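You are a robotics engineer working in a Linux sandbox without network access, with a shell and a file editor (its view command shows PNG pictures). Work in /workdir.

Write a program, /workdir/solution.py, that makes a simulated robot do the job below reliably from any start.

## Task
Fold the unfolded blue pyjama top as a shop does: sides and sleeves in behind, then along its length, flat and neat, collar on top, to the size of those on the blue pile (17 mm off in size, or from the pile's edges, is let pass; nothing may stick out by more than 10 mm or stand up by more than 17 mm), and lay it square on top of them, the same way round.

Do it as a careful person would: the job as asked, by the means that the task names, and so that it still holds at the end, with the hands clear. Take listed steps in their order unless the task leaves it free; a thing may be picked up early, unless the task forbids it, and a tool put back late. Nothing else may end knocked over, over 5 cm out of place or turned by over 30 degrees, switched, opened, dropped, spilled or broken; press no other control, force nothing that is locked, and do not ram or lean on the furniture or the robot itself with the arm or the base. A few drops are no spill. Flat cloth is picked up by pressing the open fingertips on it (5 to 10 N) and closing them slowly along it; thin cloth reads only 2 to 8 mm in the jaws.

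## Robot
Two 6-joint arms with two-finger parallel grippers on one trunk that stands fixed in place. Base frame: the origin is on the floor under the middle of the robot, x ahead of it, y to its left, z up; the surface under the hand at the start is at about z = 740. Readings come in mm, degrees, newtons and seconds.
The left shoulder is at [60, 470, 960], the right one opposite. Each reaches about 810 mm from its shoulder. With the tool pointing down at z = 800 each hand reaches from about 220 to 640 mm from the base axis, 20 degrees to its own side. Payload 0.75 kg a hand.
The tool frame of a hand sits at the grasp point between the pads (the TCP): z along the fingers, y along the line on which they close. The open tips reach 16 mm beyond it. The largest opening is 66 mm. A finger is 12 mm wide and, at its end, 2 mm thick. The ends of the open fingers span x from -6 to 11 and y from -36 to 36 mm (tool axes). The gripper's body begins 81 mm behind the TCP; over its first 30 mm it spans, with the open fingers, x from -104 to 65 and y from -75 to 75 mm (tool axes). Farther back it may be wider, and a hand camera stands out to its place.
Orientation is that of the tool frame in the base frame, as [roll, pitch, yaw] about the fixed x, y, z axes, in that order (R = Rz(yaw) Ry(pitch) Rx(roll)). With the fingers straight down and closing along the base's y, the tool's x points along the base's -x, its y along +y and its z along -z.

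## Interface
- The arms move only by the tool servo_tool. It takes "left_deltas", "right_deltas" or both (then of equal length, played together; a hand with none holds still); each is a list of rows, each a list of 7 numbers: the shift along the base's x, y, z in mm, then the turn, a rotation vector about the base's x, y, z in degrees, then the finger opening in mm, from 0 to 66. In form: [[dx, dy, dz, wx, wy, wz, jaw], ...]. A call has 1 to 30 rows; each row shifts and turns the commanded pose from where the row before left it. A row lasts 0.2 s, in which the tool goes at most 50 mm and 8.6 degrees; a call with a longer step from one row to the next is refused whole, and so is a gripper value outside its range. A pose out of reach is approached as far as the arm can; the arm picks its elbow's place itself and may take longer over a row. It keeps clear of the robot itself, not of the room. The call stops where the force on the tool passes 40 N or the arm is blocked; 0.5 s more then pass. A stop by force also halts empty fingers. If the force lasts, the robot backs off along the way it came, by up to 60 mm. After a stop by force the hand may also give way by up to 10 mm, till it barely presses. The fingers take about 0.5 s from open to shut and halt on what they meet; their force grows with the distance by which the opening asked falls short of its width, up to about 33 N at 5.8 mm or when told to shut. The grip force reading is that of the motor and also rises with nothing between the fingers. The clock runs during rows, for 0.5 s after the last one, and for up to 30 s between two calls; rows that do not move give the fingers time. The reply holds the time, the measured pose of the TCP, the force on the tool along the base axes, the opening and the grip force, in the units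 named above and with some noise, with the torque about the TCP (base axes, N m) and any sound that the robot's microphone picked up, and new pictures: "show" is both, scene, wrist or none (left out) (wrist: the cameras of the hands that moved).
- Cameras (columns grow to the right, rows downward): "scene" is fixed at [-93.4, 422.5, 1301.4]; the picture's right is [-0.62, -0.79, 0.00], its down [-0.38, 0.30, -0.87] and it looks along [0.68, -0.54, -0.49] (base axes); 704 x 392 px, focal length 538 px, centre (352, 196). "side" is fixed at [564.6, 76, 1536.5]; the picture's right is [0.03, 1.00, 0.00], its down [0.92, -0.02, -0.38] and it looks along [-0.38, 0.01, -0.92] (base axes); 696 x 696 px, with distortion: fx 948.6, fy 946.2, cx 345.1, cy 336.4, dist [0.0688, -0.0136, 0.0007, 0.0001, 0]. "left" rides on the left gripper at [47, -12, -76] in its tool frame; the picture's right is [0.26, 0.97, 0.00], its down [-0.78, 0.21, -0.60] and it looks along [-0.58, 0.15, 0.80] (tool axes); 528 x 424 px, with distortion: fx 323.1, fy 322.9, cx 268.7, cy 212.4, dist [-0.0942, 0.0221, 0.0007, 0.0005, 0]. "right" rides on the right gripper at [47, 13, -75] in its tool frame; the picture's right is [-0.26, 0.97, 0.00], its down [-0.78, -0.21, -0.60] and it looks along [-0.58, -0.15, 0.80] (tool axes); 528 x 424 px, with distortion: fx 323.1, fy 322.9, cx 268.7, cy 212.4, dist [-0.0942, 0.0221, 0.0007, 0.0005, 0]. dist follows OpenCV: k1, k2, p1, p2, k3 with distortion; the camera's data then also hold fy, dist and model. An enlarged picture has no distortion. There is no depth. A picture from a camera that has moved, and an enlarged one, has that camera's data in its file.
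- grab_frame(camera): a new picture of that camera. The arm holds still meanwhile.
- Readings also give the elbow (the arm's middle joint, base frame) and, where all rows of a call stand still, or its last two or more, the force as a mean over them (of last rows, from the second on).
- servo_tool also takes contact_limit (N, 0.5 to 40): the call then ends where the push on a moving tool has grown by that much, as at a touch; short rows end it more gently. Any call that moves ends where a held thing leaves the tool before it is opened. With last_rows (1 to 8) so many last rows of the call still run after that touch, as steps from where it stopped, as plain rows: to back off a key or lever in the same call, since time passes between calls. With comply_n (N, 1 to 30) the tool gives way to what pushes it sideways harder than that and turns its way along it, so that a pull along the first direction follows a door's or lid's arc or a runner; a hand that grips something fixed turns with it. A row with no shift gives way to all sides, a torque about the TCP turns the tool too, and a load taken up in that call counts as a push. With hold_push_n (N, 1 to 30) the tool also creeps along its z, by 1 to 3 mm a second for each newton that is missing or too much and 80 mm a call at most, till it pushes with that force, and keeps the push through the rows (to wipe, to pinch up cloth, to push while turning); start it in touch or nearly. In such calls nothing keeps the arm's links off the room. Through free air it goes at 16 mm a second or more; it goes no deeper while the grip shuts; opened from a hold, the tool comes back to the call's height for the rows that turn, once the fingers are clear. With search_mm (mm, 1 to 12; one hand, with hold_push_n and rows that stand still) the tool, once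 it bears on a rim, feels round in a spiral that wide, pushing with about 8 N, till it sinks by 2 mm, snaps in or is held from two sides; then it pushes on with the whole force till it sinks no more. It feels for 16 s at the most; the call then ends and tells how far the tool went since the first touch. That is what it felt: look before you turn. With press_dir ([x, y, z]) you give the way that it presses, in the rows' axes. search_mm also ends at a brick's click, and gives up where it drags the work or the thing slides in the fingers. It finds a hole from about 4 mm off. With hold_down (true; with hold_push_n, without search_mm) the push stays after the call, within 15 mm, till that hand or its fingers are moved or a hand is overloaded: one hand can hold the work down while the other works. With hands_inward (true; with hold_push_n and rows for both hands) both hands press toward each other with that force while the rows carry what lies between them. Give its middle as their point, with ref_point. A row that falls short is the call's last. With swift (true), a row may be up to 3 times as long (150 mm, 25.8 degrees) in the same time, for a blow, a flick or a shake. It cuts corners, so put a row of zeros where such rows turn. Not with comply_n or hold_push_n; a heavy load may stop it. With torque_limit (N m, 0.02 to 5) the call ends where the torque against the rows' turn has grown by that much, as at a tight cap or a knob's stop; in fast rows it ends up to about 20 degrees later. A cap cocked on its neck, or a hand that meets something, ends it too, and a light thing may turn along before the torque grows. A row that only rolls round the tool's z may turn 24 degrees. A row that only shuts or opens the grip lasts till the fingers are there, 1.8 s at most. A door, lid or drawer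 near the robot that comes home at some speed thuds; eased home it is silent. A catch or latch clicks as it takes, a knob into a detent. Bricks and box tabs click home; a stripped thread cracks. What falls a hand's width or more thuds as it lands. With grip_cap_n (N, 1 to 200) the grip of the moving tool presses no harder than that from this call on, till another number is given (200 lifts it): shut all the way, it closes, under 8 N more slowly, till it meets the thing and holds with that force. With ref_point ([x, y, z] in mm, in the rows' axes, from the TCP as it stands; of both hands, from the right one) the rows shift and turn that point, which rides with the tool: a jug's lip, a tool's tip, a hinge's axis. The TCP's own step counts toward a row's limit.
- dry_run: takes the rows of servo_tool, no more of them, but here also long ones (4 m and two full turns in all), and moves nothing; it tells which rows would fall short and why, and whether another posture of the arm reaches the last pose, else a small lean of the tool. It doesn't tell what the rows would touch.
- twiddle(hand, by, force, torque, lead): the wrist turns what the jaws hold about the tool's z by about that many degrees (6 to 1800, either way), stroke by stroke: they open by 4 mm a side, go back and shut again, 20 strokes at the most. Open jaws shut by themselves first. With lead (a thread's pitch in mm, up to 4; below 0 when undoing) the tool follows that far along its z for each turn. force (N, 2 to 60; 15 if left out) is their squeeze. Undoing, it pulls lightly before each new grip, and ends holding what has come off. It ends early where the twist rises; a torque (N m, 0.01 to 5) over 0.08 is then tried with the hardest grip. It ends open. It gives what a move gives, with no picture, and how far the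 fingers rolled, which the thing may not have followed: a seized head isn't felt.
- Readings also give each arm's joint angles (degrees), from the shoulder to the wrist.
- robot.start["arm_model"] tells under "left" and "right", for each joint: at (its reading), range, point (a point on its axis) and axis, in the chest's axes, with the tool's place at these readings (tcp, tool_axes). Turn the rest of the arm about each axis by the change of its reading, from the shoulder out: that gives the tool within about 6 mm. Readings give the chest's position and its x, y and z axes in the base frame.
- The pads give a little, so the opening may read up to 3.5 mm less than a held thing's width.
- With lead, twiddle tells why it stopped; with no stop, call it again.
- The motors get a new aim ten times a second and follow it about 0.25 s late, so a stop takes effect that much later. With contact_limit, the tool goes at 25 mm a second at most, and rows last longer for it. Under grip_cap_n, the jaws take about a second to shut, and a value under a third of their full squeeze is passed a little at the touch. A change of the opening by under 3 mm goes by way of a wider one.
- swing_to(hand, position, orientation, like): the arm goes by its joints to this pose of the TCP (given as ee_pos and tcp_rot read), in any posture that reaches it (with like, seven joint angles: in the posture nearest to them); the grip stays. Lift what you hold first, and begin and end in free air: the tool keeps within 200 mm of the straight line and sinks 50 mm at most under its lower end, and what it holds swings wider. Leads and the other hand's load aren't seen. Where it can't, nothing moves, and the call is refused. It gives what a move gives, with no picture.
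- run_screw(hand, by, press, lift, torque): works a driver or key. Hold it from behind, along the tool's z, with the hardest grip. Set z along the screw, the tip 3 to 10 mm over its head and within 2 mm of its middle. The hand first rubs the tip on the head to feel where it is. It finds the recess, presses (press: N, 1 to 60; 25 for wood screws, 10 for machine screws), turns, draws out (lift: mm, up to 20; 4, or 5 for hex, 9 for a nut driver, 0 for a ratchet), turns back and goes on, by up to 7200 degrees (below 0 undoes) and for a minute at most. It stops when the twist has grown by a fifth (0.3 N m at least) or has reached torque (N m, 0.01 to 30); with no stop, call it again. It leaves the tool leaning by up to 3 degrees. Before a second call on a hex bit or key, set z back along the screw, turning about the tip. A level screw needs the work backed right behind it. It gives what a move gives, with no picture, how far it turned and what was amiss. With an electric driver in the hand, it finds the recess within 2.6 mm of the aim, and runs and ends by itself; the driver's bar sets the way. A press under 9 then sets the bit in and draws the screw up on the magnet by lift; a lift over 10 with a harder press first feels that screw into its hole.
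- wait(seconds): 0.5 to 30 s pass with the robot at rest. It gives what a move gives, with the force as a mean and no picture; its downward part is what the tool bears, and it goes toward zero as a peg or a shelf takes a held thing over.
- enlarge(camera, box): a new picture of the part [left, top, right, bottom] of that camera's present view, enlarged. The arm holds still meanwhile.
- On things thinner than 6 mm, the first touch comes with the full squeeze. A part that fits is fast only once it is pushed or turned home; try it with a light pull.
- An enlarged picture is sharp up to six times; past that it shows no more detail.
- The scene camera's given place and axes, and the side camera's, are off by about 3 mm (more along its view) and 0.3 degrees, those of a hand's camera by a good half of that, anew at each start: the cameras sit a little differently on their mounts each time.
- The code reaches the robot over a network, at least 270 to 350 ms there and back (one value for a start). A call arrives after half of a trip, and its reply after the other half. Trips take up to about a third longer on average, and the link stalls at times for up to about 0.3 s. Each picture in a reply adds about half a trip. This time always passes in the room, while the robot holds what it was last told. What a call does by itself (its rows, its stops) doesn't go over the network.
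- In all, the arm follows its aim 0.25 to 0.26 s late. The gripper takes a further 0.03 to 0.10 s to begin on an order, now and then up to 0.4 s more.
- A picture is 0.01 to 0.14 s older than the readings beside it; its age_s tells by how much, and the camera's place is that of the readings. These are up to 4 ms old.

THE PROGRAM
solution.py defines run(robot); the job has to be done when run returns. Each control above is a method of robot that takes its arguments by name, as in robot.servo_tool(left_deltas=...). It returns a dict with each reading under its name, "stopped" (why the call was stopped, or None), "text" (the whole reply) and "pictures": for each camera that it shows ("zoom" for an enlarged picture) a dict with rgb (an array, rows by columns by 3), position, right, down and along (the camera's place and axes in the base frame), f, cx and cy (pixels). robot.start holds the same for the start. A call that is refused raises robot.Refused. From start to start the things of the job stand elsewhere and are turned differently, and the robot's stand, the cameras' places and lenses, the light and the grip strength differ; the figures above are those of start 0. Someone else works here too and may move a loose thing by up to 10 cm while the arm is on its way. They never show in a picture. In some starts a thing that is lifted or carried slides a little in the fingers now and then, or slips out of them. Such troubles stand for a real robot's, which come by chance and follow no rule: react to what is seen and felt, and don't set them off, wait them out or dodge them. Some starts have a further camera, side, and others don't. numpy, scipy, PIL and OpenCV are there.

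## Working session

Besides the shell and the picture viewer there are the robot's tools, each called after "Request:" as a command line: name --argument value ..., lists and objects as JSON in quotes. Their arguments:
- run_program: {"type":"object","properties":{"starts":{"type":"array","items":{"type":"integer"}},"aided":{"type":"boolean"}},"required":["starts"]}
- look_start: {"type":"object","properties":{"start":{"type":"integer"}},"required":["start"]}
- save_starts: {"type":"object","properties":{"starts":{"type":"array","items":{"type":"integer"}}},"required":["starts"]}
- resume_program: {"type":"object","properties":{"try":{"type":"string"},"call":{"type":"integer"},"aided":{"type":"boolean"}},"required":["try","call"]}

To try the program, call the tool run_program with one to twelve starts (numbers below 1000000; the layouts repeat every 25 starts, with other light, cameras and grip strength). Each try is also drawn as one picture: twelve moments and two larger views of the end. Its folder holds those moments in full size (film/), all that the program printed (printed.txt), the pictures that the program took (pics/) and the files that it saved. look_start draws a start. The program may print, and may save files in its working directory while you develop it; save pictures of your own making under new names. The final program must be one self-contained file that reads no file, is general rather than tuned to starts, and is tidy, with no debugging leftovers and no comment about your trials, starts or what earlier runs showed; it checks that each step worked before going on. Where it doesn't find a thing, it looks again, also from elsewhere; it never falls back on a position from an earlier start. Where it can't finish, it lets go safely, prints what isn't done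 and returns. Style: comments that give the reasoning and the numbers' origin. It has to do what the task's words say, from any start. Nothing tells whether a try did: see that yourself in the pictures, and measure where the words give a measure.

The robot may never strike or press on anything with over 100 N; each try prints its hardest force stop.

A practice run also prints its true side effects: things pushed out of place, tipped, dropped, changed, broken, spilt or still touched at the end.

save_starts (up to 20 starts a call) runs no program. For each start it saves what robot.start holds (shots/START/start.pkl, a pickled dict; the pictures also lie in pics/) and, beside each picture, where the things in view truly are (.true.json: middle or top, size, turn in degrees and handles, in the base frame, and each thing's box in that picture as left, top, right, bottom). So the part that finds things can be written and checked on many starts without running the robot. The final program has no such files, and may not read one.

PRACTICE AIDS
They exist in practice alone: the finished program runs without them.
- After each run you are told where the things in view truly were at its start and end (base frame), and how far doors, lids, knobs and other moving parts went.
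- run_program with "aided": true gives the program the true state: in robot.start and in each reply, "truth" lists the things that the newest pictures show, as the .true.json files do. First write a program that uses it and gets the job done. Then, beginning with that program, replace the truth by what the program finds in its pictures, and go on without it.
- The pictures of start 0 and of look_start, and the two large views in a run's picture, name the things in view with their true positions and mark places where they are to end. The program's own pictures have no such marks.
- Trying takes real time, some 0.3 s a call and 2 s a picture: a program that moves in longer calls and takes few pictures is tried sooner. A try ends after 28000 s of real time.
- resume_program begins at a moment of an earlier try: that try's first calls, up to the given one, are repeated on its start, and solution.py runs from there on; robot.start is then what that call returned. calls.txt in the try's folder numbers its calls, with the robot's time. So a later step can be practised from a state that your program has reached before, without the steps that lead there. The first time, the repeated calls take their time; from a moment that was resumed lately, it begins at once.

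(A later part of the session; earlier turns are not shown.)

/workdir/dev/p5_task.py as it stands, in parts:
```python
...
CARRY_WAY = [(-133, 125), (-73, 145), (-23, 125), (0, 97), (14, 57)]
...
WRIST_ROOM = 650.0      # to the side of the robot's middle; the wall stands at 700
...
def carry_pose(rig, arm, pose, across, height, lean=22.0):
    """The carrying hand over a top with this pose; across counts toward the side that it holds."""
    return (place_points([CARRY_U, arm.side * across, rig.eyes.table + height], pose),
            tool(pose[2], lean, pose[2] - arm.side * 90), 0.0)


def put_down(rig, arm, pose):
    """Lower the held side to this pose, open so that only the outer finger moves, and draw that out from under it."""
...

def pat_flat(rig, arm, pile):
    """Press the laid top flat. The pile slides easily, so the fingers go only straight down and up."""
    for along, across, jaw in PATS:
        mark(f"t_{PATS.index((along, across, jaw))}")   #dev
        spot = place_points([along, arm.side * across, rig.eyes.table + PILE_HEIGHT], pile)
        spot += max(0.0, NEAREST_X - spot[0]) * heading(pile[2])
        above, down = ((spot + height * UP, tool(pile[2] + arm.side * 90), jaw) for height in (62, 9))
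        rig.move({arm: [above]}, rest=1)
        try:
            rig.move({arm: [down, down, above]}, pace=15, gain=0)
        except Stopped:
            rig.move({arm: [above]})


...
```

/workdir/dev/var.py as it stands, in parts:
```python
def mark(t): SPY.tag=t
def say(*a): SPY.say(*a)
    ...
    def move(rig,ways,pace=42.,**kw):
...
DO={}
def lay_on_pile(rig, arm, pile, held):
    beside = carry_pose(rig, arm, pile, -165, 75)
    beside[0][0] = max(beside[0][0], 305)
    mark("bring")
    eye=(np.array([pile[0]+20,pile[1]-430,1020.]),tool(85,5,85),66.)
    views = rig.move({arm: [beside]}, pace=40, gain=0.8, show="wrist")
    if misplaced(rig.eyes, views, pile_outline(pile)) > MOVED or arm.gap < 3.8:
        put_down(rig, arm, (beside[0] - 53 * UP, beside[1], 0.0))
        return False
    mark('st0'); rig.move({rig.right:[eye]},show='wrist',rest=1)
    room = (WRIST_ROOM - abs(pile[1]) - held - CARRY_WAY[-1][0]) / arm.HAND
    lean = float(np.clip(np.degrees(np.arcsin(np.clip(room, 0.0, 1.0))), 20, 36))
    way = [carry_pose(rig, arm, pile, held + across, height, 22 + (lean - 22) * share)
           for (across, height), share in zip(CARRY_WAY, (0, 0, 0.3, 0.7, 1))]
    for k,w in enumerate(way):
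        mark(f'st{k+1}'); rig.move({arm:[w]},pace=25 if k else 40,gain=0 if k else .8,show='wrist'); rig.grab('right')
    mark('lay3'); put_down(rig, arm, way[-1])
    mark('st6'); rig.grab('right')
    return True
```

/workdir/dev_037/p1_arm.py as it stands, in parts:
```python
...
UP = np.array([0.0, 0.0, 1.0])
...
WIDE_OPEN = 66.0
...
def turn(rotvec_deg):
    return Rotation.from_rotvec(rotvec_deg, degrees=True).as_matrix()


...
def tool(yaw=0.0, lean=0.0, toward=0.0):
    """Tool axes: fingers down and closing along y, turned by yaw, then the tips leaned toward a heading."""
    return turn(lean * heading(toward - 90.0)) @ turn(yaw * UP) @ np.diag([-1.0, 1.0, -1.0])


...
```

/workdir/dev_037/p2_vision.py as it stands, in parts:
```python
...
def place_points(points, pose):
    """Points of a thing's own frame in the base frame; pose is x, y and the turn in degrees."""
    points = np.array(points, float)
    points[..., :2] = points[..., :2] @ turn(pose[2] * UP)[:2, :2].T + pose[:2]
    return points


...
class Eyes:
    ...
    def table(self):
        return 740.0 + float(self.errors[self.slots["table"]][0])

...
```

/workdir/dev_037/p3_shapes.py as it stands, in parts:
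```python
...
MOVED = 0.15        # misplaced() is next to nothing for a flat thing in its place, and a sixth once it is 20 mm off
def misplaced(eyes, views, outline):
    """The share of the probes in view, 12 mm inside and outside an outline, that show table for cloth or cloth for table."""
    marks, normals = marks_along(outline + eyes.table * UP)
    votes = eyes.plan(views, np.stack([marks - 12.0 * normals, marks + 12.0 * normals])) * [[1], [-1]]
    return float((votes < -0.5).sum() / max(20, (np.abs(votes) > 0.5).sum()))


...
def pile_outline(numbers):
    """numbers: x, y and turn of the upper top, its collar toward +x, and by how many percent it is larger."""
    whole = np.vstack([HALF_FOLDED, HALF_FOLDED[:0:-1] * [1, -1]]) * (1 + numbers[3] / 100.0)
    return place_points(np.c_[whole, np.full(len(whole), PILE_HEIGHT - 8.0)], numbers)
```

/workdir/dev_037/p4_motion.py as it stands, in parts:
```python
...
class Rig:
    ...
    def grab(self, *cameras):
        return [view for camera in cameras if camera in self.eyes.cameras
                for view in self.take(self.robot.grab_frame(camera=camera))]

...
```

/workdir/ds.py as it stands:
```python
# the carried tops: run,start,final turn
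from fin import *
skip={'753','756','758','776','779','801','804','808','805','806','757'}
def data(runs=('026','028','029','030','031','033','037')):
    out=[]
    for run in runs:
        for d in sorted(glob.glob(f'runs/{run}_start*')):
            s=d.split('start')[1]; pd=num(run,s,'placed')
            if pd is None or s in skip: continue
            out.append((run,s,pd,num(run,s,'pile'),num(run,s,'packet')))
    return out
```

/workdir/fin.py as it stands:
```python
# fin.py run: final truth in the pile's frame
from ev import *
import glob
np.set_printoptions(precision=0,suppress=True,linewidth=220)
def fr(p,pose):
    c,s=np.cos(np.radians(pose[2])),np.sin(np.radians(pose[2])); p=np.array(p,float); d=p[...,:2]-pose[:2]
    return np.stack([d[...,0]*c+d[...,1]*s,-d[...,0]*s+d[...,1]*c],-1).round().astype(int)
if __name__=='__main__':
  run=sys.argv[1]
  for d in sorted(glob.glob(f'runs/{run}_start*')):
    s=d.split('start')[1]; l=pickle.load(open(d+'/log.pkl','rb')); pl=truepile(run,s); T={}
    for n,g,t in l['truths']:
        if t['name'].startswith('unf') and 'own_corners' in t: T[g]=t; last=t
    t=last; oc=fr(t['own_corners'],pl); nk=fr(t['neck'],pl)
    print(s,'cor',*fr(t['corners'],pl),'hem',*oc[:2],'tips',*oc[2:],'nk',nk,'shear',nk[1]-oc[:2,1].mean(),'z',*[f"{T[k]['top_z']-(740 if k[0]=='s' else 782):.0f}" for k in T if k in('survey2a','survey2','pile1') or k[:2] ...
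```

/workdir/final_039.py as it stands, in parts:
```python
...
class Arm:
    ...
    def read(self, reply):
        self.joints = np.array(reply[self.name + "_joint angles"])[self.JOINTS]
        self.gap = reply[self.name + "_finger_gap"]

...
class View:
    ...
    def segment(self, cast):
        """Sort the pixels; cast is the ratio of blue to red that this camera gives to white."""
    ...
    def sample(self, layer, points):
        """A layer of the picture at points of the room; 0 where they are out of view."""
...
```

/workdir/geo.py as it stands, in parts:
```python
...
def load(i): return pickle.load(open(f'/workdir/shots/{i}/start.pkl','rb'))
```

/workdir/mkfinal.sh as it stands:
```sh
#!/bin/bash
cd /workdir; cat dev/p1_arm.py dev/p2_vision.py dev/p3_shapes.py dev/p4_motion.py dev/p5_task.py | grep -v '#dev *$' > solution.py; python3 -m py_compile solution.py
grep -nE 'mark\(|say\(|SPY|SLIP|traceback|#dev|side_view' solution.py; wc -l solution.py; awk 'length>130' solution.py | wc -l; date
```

View /workdir/pics/a.png

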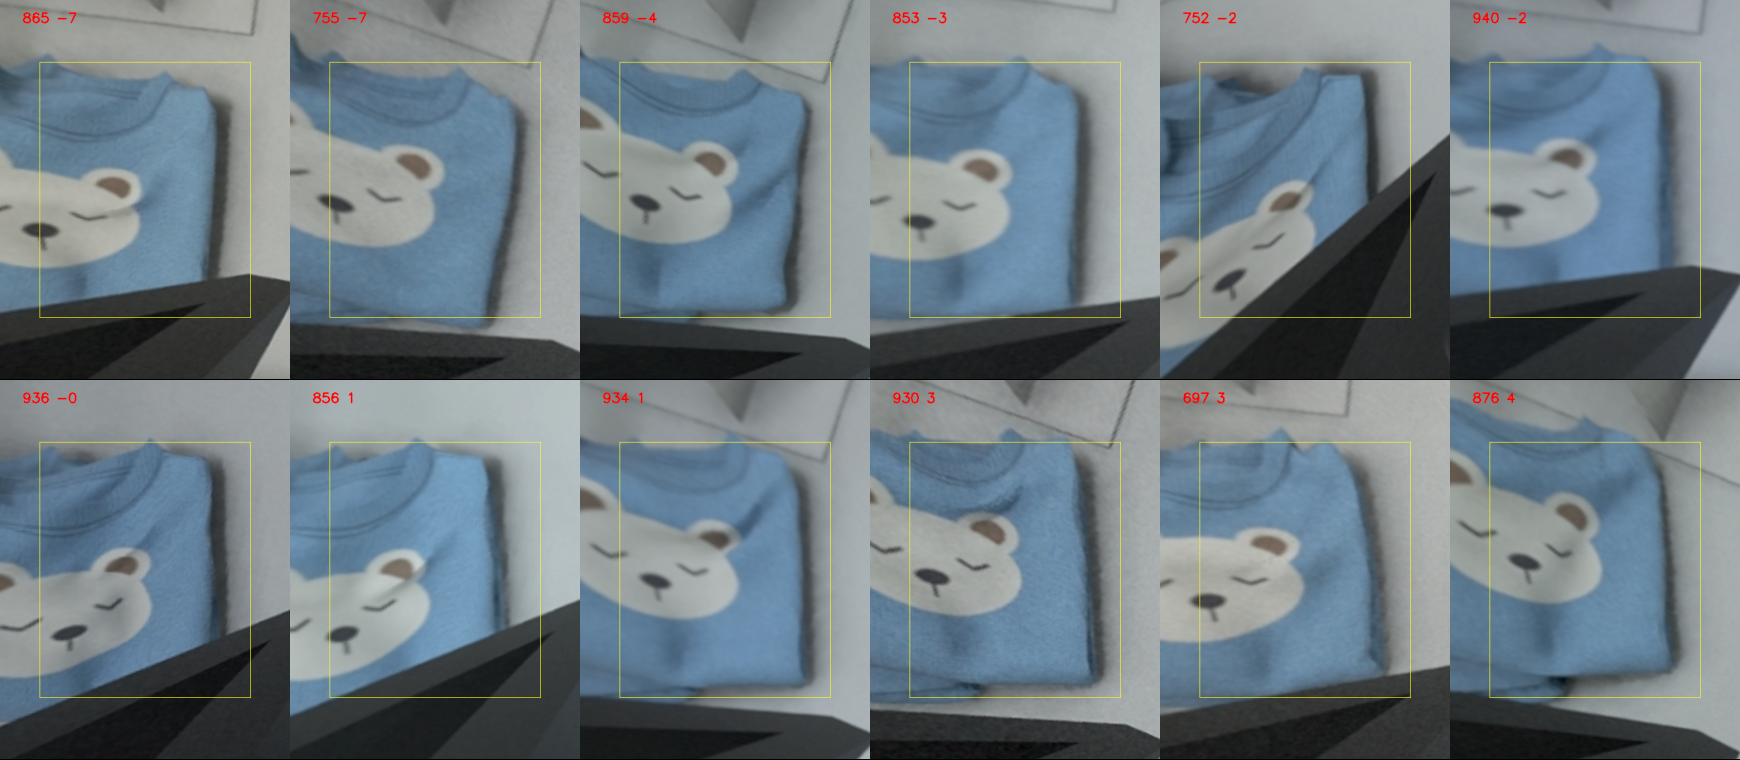

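```bash
cd /workdir && cat > t_b4.py <<'EOF'
from ds import *
import pickle,warnings
warnings.simplefilter('ignore')
g={}; exec(open('final_039.py').read(),g)
np.set_printoptions(precision=1,suppress=True,linewidth=200)
def view_of(l,tag,cam,k=-1):
    v=[v for v in l['views'] if v['tag']==tag and v['camera']==cam][k]
    w=g['View'].__new__(g['View']); w.__dict__.update(v); w.arm=None; w.segment(l['cast'][cam]); return w
def trail(w,pl,z,u0,v0,v1,ur=(-70,66)):
    us,vs=np.meshgrid(np.arange(*ur,4.)+u0,np.arange(v0,v1,1.),indexing='ij')
    P=g['place_points'](np.dstack([us,vs,np.full_like(us,z)]),pl)
    c=w.sample(w.cloth.astype('f4'),P)>.5; b=w.sample(w.bare.astype('f4'),P)>.5
    first=c.argmax(1); ok=c.any(1)&(first>3)&np.array([b[i,max(0,f-25):f].any() for i,f in enumerate(first)])
    if ok.sum()<8: return [np.nan]*2,0
    a,b=np.polyfit(us[ok,0]-u0,vs[0,first[ok]],1); return [np.degrees(a),b],ok.sum()
if __name__=='__main__':
  rows=[]
  for run,s,pd,pl,pk in sorted(data(('041',)),key=lambda r:r[2][2]):
    l=pickle.load(open(f'runs/{run}_start{s}/log.pkl','rb')); row=[pd[2],pd[0],pl[2]]; ns=[]
    tip=g['place_points']([-9,-165],pl); tip[0]=max(tip[0],305); t=g['own_points'](tip,pl)
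    for tag,cam,z,u0,v0,v1 in (('st0','right',750,t[0],-380,-220),('bring','left',750,t[0],-380,-220),('st1','right',752,-9,-260,-110),('st1','left',752,-9,-260,-110),('st2','right',770,-9,-200,-80)):
        r,n=trail(view_of(l,tag,cam),pl,z,u0,v0,v1); row+=r; ns.append(int(n))
    rows.append(row); print(s,np.array(row),ns)
  R=np.array(rows)
  for k in range(3,R.shape[1],2):
    ok=~np.isnan(R[:,k])
    if ok.sum()<6: continue
    for cols in ([k],[k,2]):
        A=np.c_[np.ones(ok.sum()),R[ok][:,cols]]; b=np.linalg.lstsq(A,R[ok,0],rcond=None)[0]; print(k,b.round(2).tolist(),R[ok,0].std().round(2),'->',(R[ok,0]-A@b).std().round(2))
EOF
python3 t_b4.py
```

```text
865 [  -7.3   -8.4    6.8   -0.1 -296.4  -34.4 -294.2   -4.5 -172.1   -1.3 -181.    -8.1 -132.5] [34, 21, 34, 23, 34]
755 [  -7.1   -8.8   18.6   -4.2 -293.2  -39.3 -296.9   -9.9 -177.2   -5.7 -182.7   -6.4 -132.3] [34, 22, 34, 23, 34]
859 [  -4.1   -5.    19.    -4.8 -282.9   -7.2 -303.7   -7.4 -174.1   -3.9 -168.9   -3.9 -132. ] [34, 20, 34, 23, 32]
853 [  -2.7   -1.2    7.6    0.8 -290.8  -31.6 -291.9   -1.8 -166.7    0.3 -175.7   -2.8 -133.8] [34, 23, 34, 24, 34]
752 [  -2.3   -1.2  -25.6   13.4 -260.2   11.8 -282.2   -0.7 -166.     4.5 -181.5   -2.9 -125.1] [11, 20, 14, 22, 20]
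940 [  -1.5    1.     6.8    3.3 -297.3   -0.9 -306.9    2.4 -179.9    2.5 -181.3   -0.  -143.7] [34, 20, 31, 22, 32]
936 [  -0.    -3.2   -6.8    9.1 -296.9  -36.8 -298.1    1.8 -171.4    5.9 -185.5    1.5 -139.2] [34, 20, 28, 23, 30]
856 [   0.6   -0.9   -7.3    6.5 -289.9    1.7 -298.2    4.4 -171.5   -2.4 -170.3    0.7 -134.6] [34, 20, 27, 24, 29]
934 [   0.8   -1.2   18.9    1.2 -297.4   -4.1 -318.     2.3 -181.2    2.1 -187.4    1.2 -147.6] [34, 19, 34, 22, 34]
930 [   2.8   -2.3   18.8   -1.8 -293.9   -6.4 -314.9    4.5 -177.9    1.4 -190.9    2.7 -139.9] [34, 19, 34, 22, 34]
697 [   3.     0.6    5.6    6.  -291.3    3.1 -305.2    7.1 -174.9   -1.2 -178.1    1.4 -132.5] [34, 18, 34, 22, 34]
876 [   3.7    3.7   22.6    0.8 -290.7   -2.3 -311.1    3.4 -175.2    8.2 -176.7    3.8 -132.9] [34, 20, 34, 23, 34]
3 [-1.71, 0.21] 3.54 -> 3.36
3 [-7.55, 1.28, 0.45] 3.54 -> 1.99
5 [0.29, 0.12] 3.54 -> 2.87
5 [0.05, 0.13, 0.05] 3.54 -> 2.8
7 [-1.27, 0.65] 3.54 -> 1.53
7 [-1.68, 0.68, 0.06] 3.54 -> 1.31
9 [-1.63, 0.51] 3.54 -> 2.92
9 [-1.99, 0.55, 0.05] 3.54 -> 2.84
11 [-0.15, 0.97] 3.54 -> 0.84
11 [-0.1, 0.97, -0.01] 3.54 -> 0.83
```

```bash
cd /workdir && cp dev_038/var.py dev/var.py && python3 - <<'EOF'
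p='dev/p5_task.py'; s=open(p).read()
a=s.index('def lay_on_pile'); b=s.index('def pat_flat')
new='''def slant(rig, views, pile, side):
    """The angle between the pile's side and the carried top's trailing edge, which rests on the table; 0 if unseen."""
    us, vs = np.meshgrid(np.arange(-80.0, 56.0, 4.0), side * np.arange(-240.0, -80.0), indexing="ij")
    plan = rig.eyes.plan(views, place_points(np.dstack([us, vs, np.full_like(us, rig.eyes.table + 12)]), pile))
    first = (plan > 0.5).argmax(axis=1)
    seen = (first > 0) & (plan[:, 0] < -0.5)
    say("  seen", seen.sum())   #dev
    if seen.sum() < len(seen) / 2:
        return 0.0
    return float(np.degrees(np.arctan(np.polyfit(us[seen, 0], vs[0, first[seen]], 1)[0])))


STEER, WRIST, PROBE = 2.0, 1.0, 0.0   #dev


def lay_on_pile(rig, arm, other, pile, held):
    """Draw the held top up over the pile's side and lay it down. False if it had to be left on the table."""
    beside = carry_pose(rig, arm, pile, -165, 75)
    beside[0][0] = max(beside[0][0], 305)       # the fold stays clear of the table's near edge
    mark("bring")   #dev
    views = rig.move({arm: [beside]}, pace=40, gain=0.8, show="wrist")
    say("  pile misplaced", misplaced(rig.eyes, views, pile_outline(pile)))   #dev
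    if misplaced(rig.eyes, views, pile_outline(pile)) > MOVED or arm.gap < 3.8:
        put_down(rig, arm, (beside[0] - 53 * UP, beside[1], 0.0))
        return False
    # The more the hand leans as it lets go, the flatter the pinched side falls.
    room = (WRIST_ROOM - abs(pile[1]) - held - CARRY_WAY[-1][0]) / arm.HAND
    lean = float(np.clip(np.degrees(np.arcsin(np.clip(room, 0.0, 1.0))), 20, 36))
    way = [carry_pose(rig, arm, pile, held + across, height, 22 + (lean - 22) * share)
           for (across, height), share in zip(CARRY_WAY, (0, 0, 0.3, 0.7, 1))]
    watch = np.array([pile[0], pile[1] - arm.side * 400, 1040.0]), tool(arm.side * 85, 22, arm.side * 85), WIDE_OPEN
    mark("st1")   #dev
    rig.move({arm: way[:1], other: [watch]}, pace=40, gain=0.8)
    seen = slant(rig, rig.grab(other.name), pile, arm.side)
    twist = np.clip(1.3 - 0.65 * seen + PROBE, -8, 8)
    say("steer", np.array([seen, twist, STEER, WRIST]))   #dev
    end = way[-1][0]
    way = [(end + turn(STEER * twist * UP) @ (tip - end), turn(WRIST * twist * UP) @ axes, jaw) for tip, axes, jaw in way]
    mark("st1b"); rig.move({arm: way[:1]}, pace=25, gain=0); say("slantb", slant(rig, rig.grab(other.name), pile, arm.side))   #dev
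    mark("st2"); rig.move({arm: way[1:2]}, pace=25, gain=0); say("slant2", slant(rig, rig.grab(other.name), pile, arm.side))   #dev
    mark("lay3")   #dev
    rig.move({arm: way[2:-1]}, pace=25, gain=0)
    put_down(rig, arm, way[-1])
    return True


'''
s=s[:a]+new+s[b:]
s=s.replace('lay_on_pile(rig, arm, pile, held):\n                ','lay_on_pile(rig, arm, other, pile, held):\n                ')
open(p,'w').write(s)
EOF
grep -n "lay_on_pile" dev/p5_task.py; cat >> dev/var.py <<'EOF'
DO={}
VAR={950:dict(PROBE=5),951:dict(PROBE=-5),952:dict(PROBE=5),953:dict(PROBE=-5),
     954:dict(PROBE=5,WRIST=0),955:dict(PROBE=-5,WRIST=0),956:dict(PROBE=5,WRIST=0),957:dict(PROBE=-5,WRIST=0),
     958:dict(PROBE=5,STEER=0,WRIST=2),959:dict(PROBE=-5,STEER=0,WRIST=2)}
EOF
./mk.sh p5_task var && for s in 0 2 3; do python3 fake.py $s 2>&1 | tail -3; done
```

```text
553:def lay_on_pile(rig, arm, other, pile, held):
607:            if held and lay_on_pile(rig, arm, other, pile, held):
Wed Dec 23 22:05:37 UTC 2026
Not done: laying the top square on the pile (the top does not lie neatly on the pile).
0 [641.0, 520.0]
   close (31, 'l', (372, 227, 764), (-128, 28, -81)) 
   lay3 (32, 'l', (359, 481, 813), (-128, 28, -81)) 
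   open3 (27, 'l', (366, 498, 818), (-128, 28, -81))
Not done: laying the top square on the pile (the top does not lie neatly on the pile).
3 [641.0, 420.0] 
   slide (32, 'l', (632, 106, 802), (-22, 75, -81))
```

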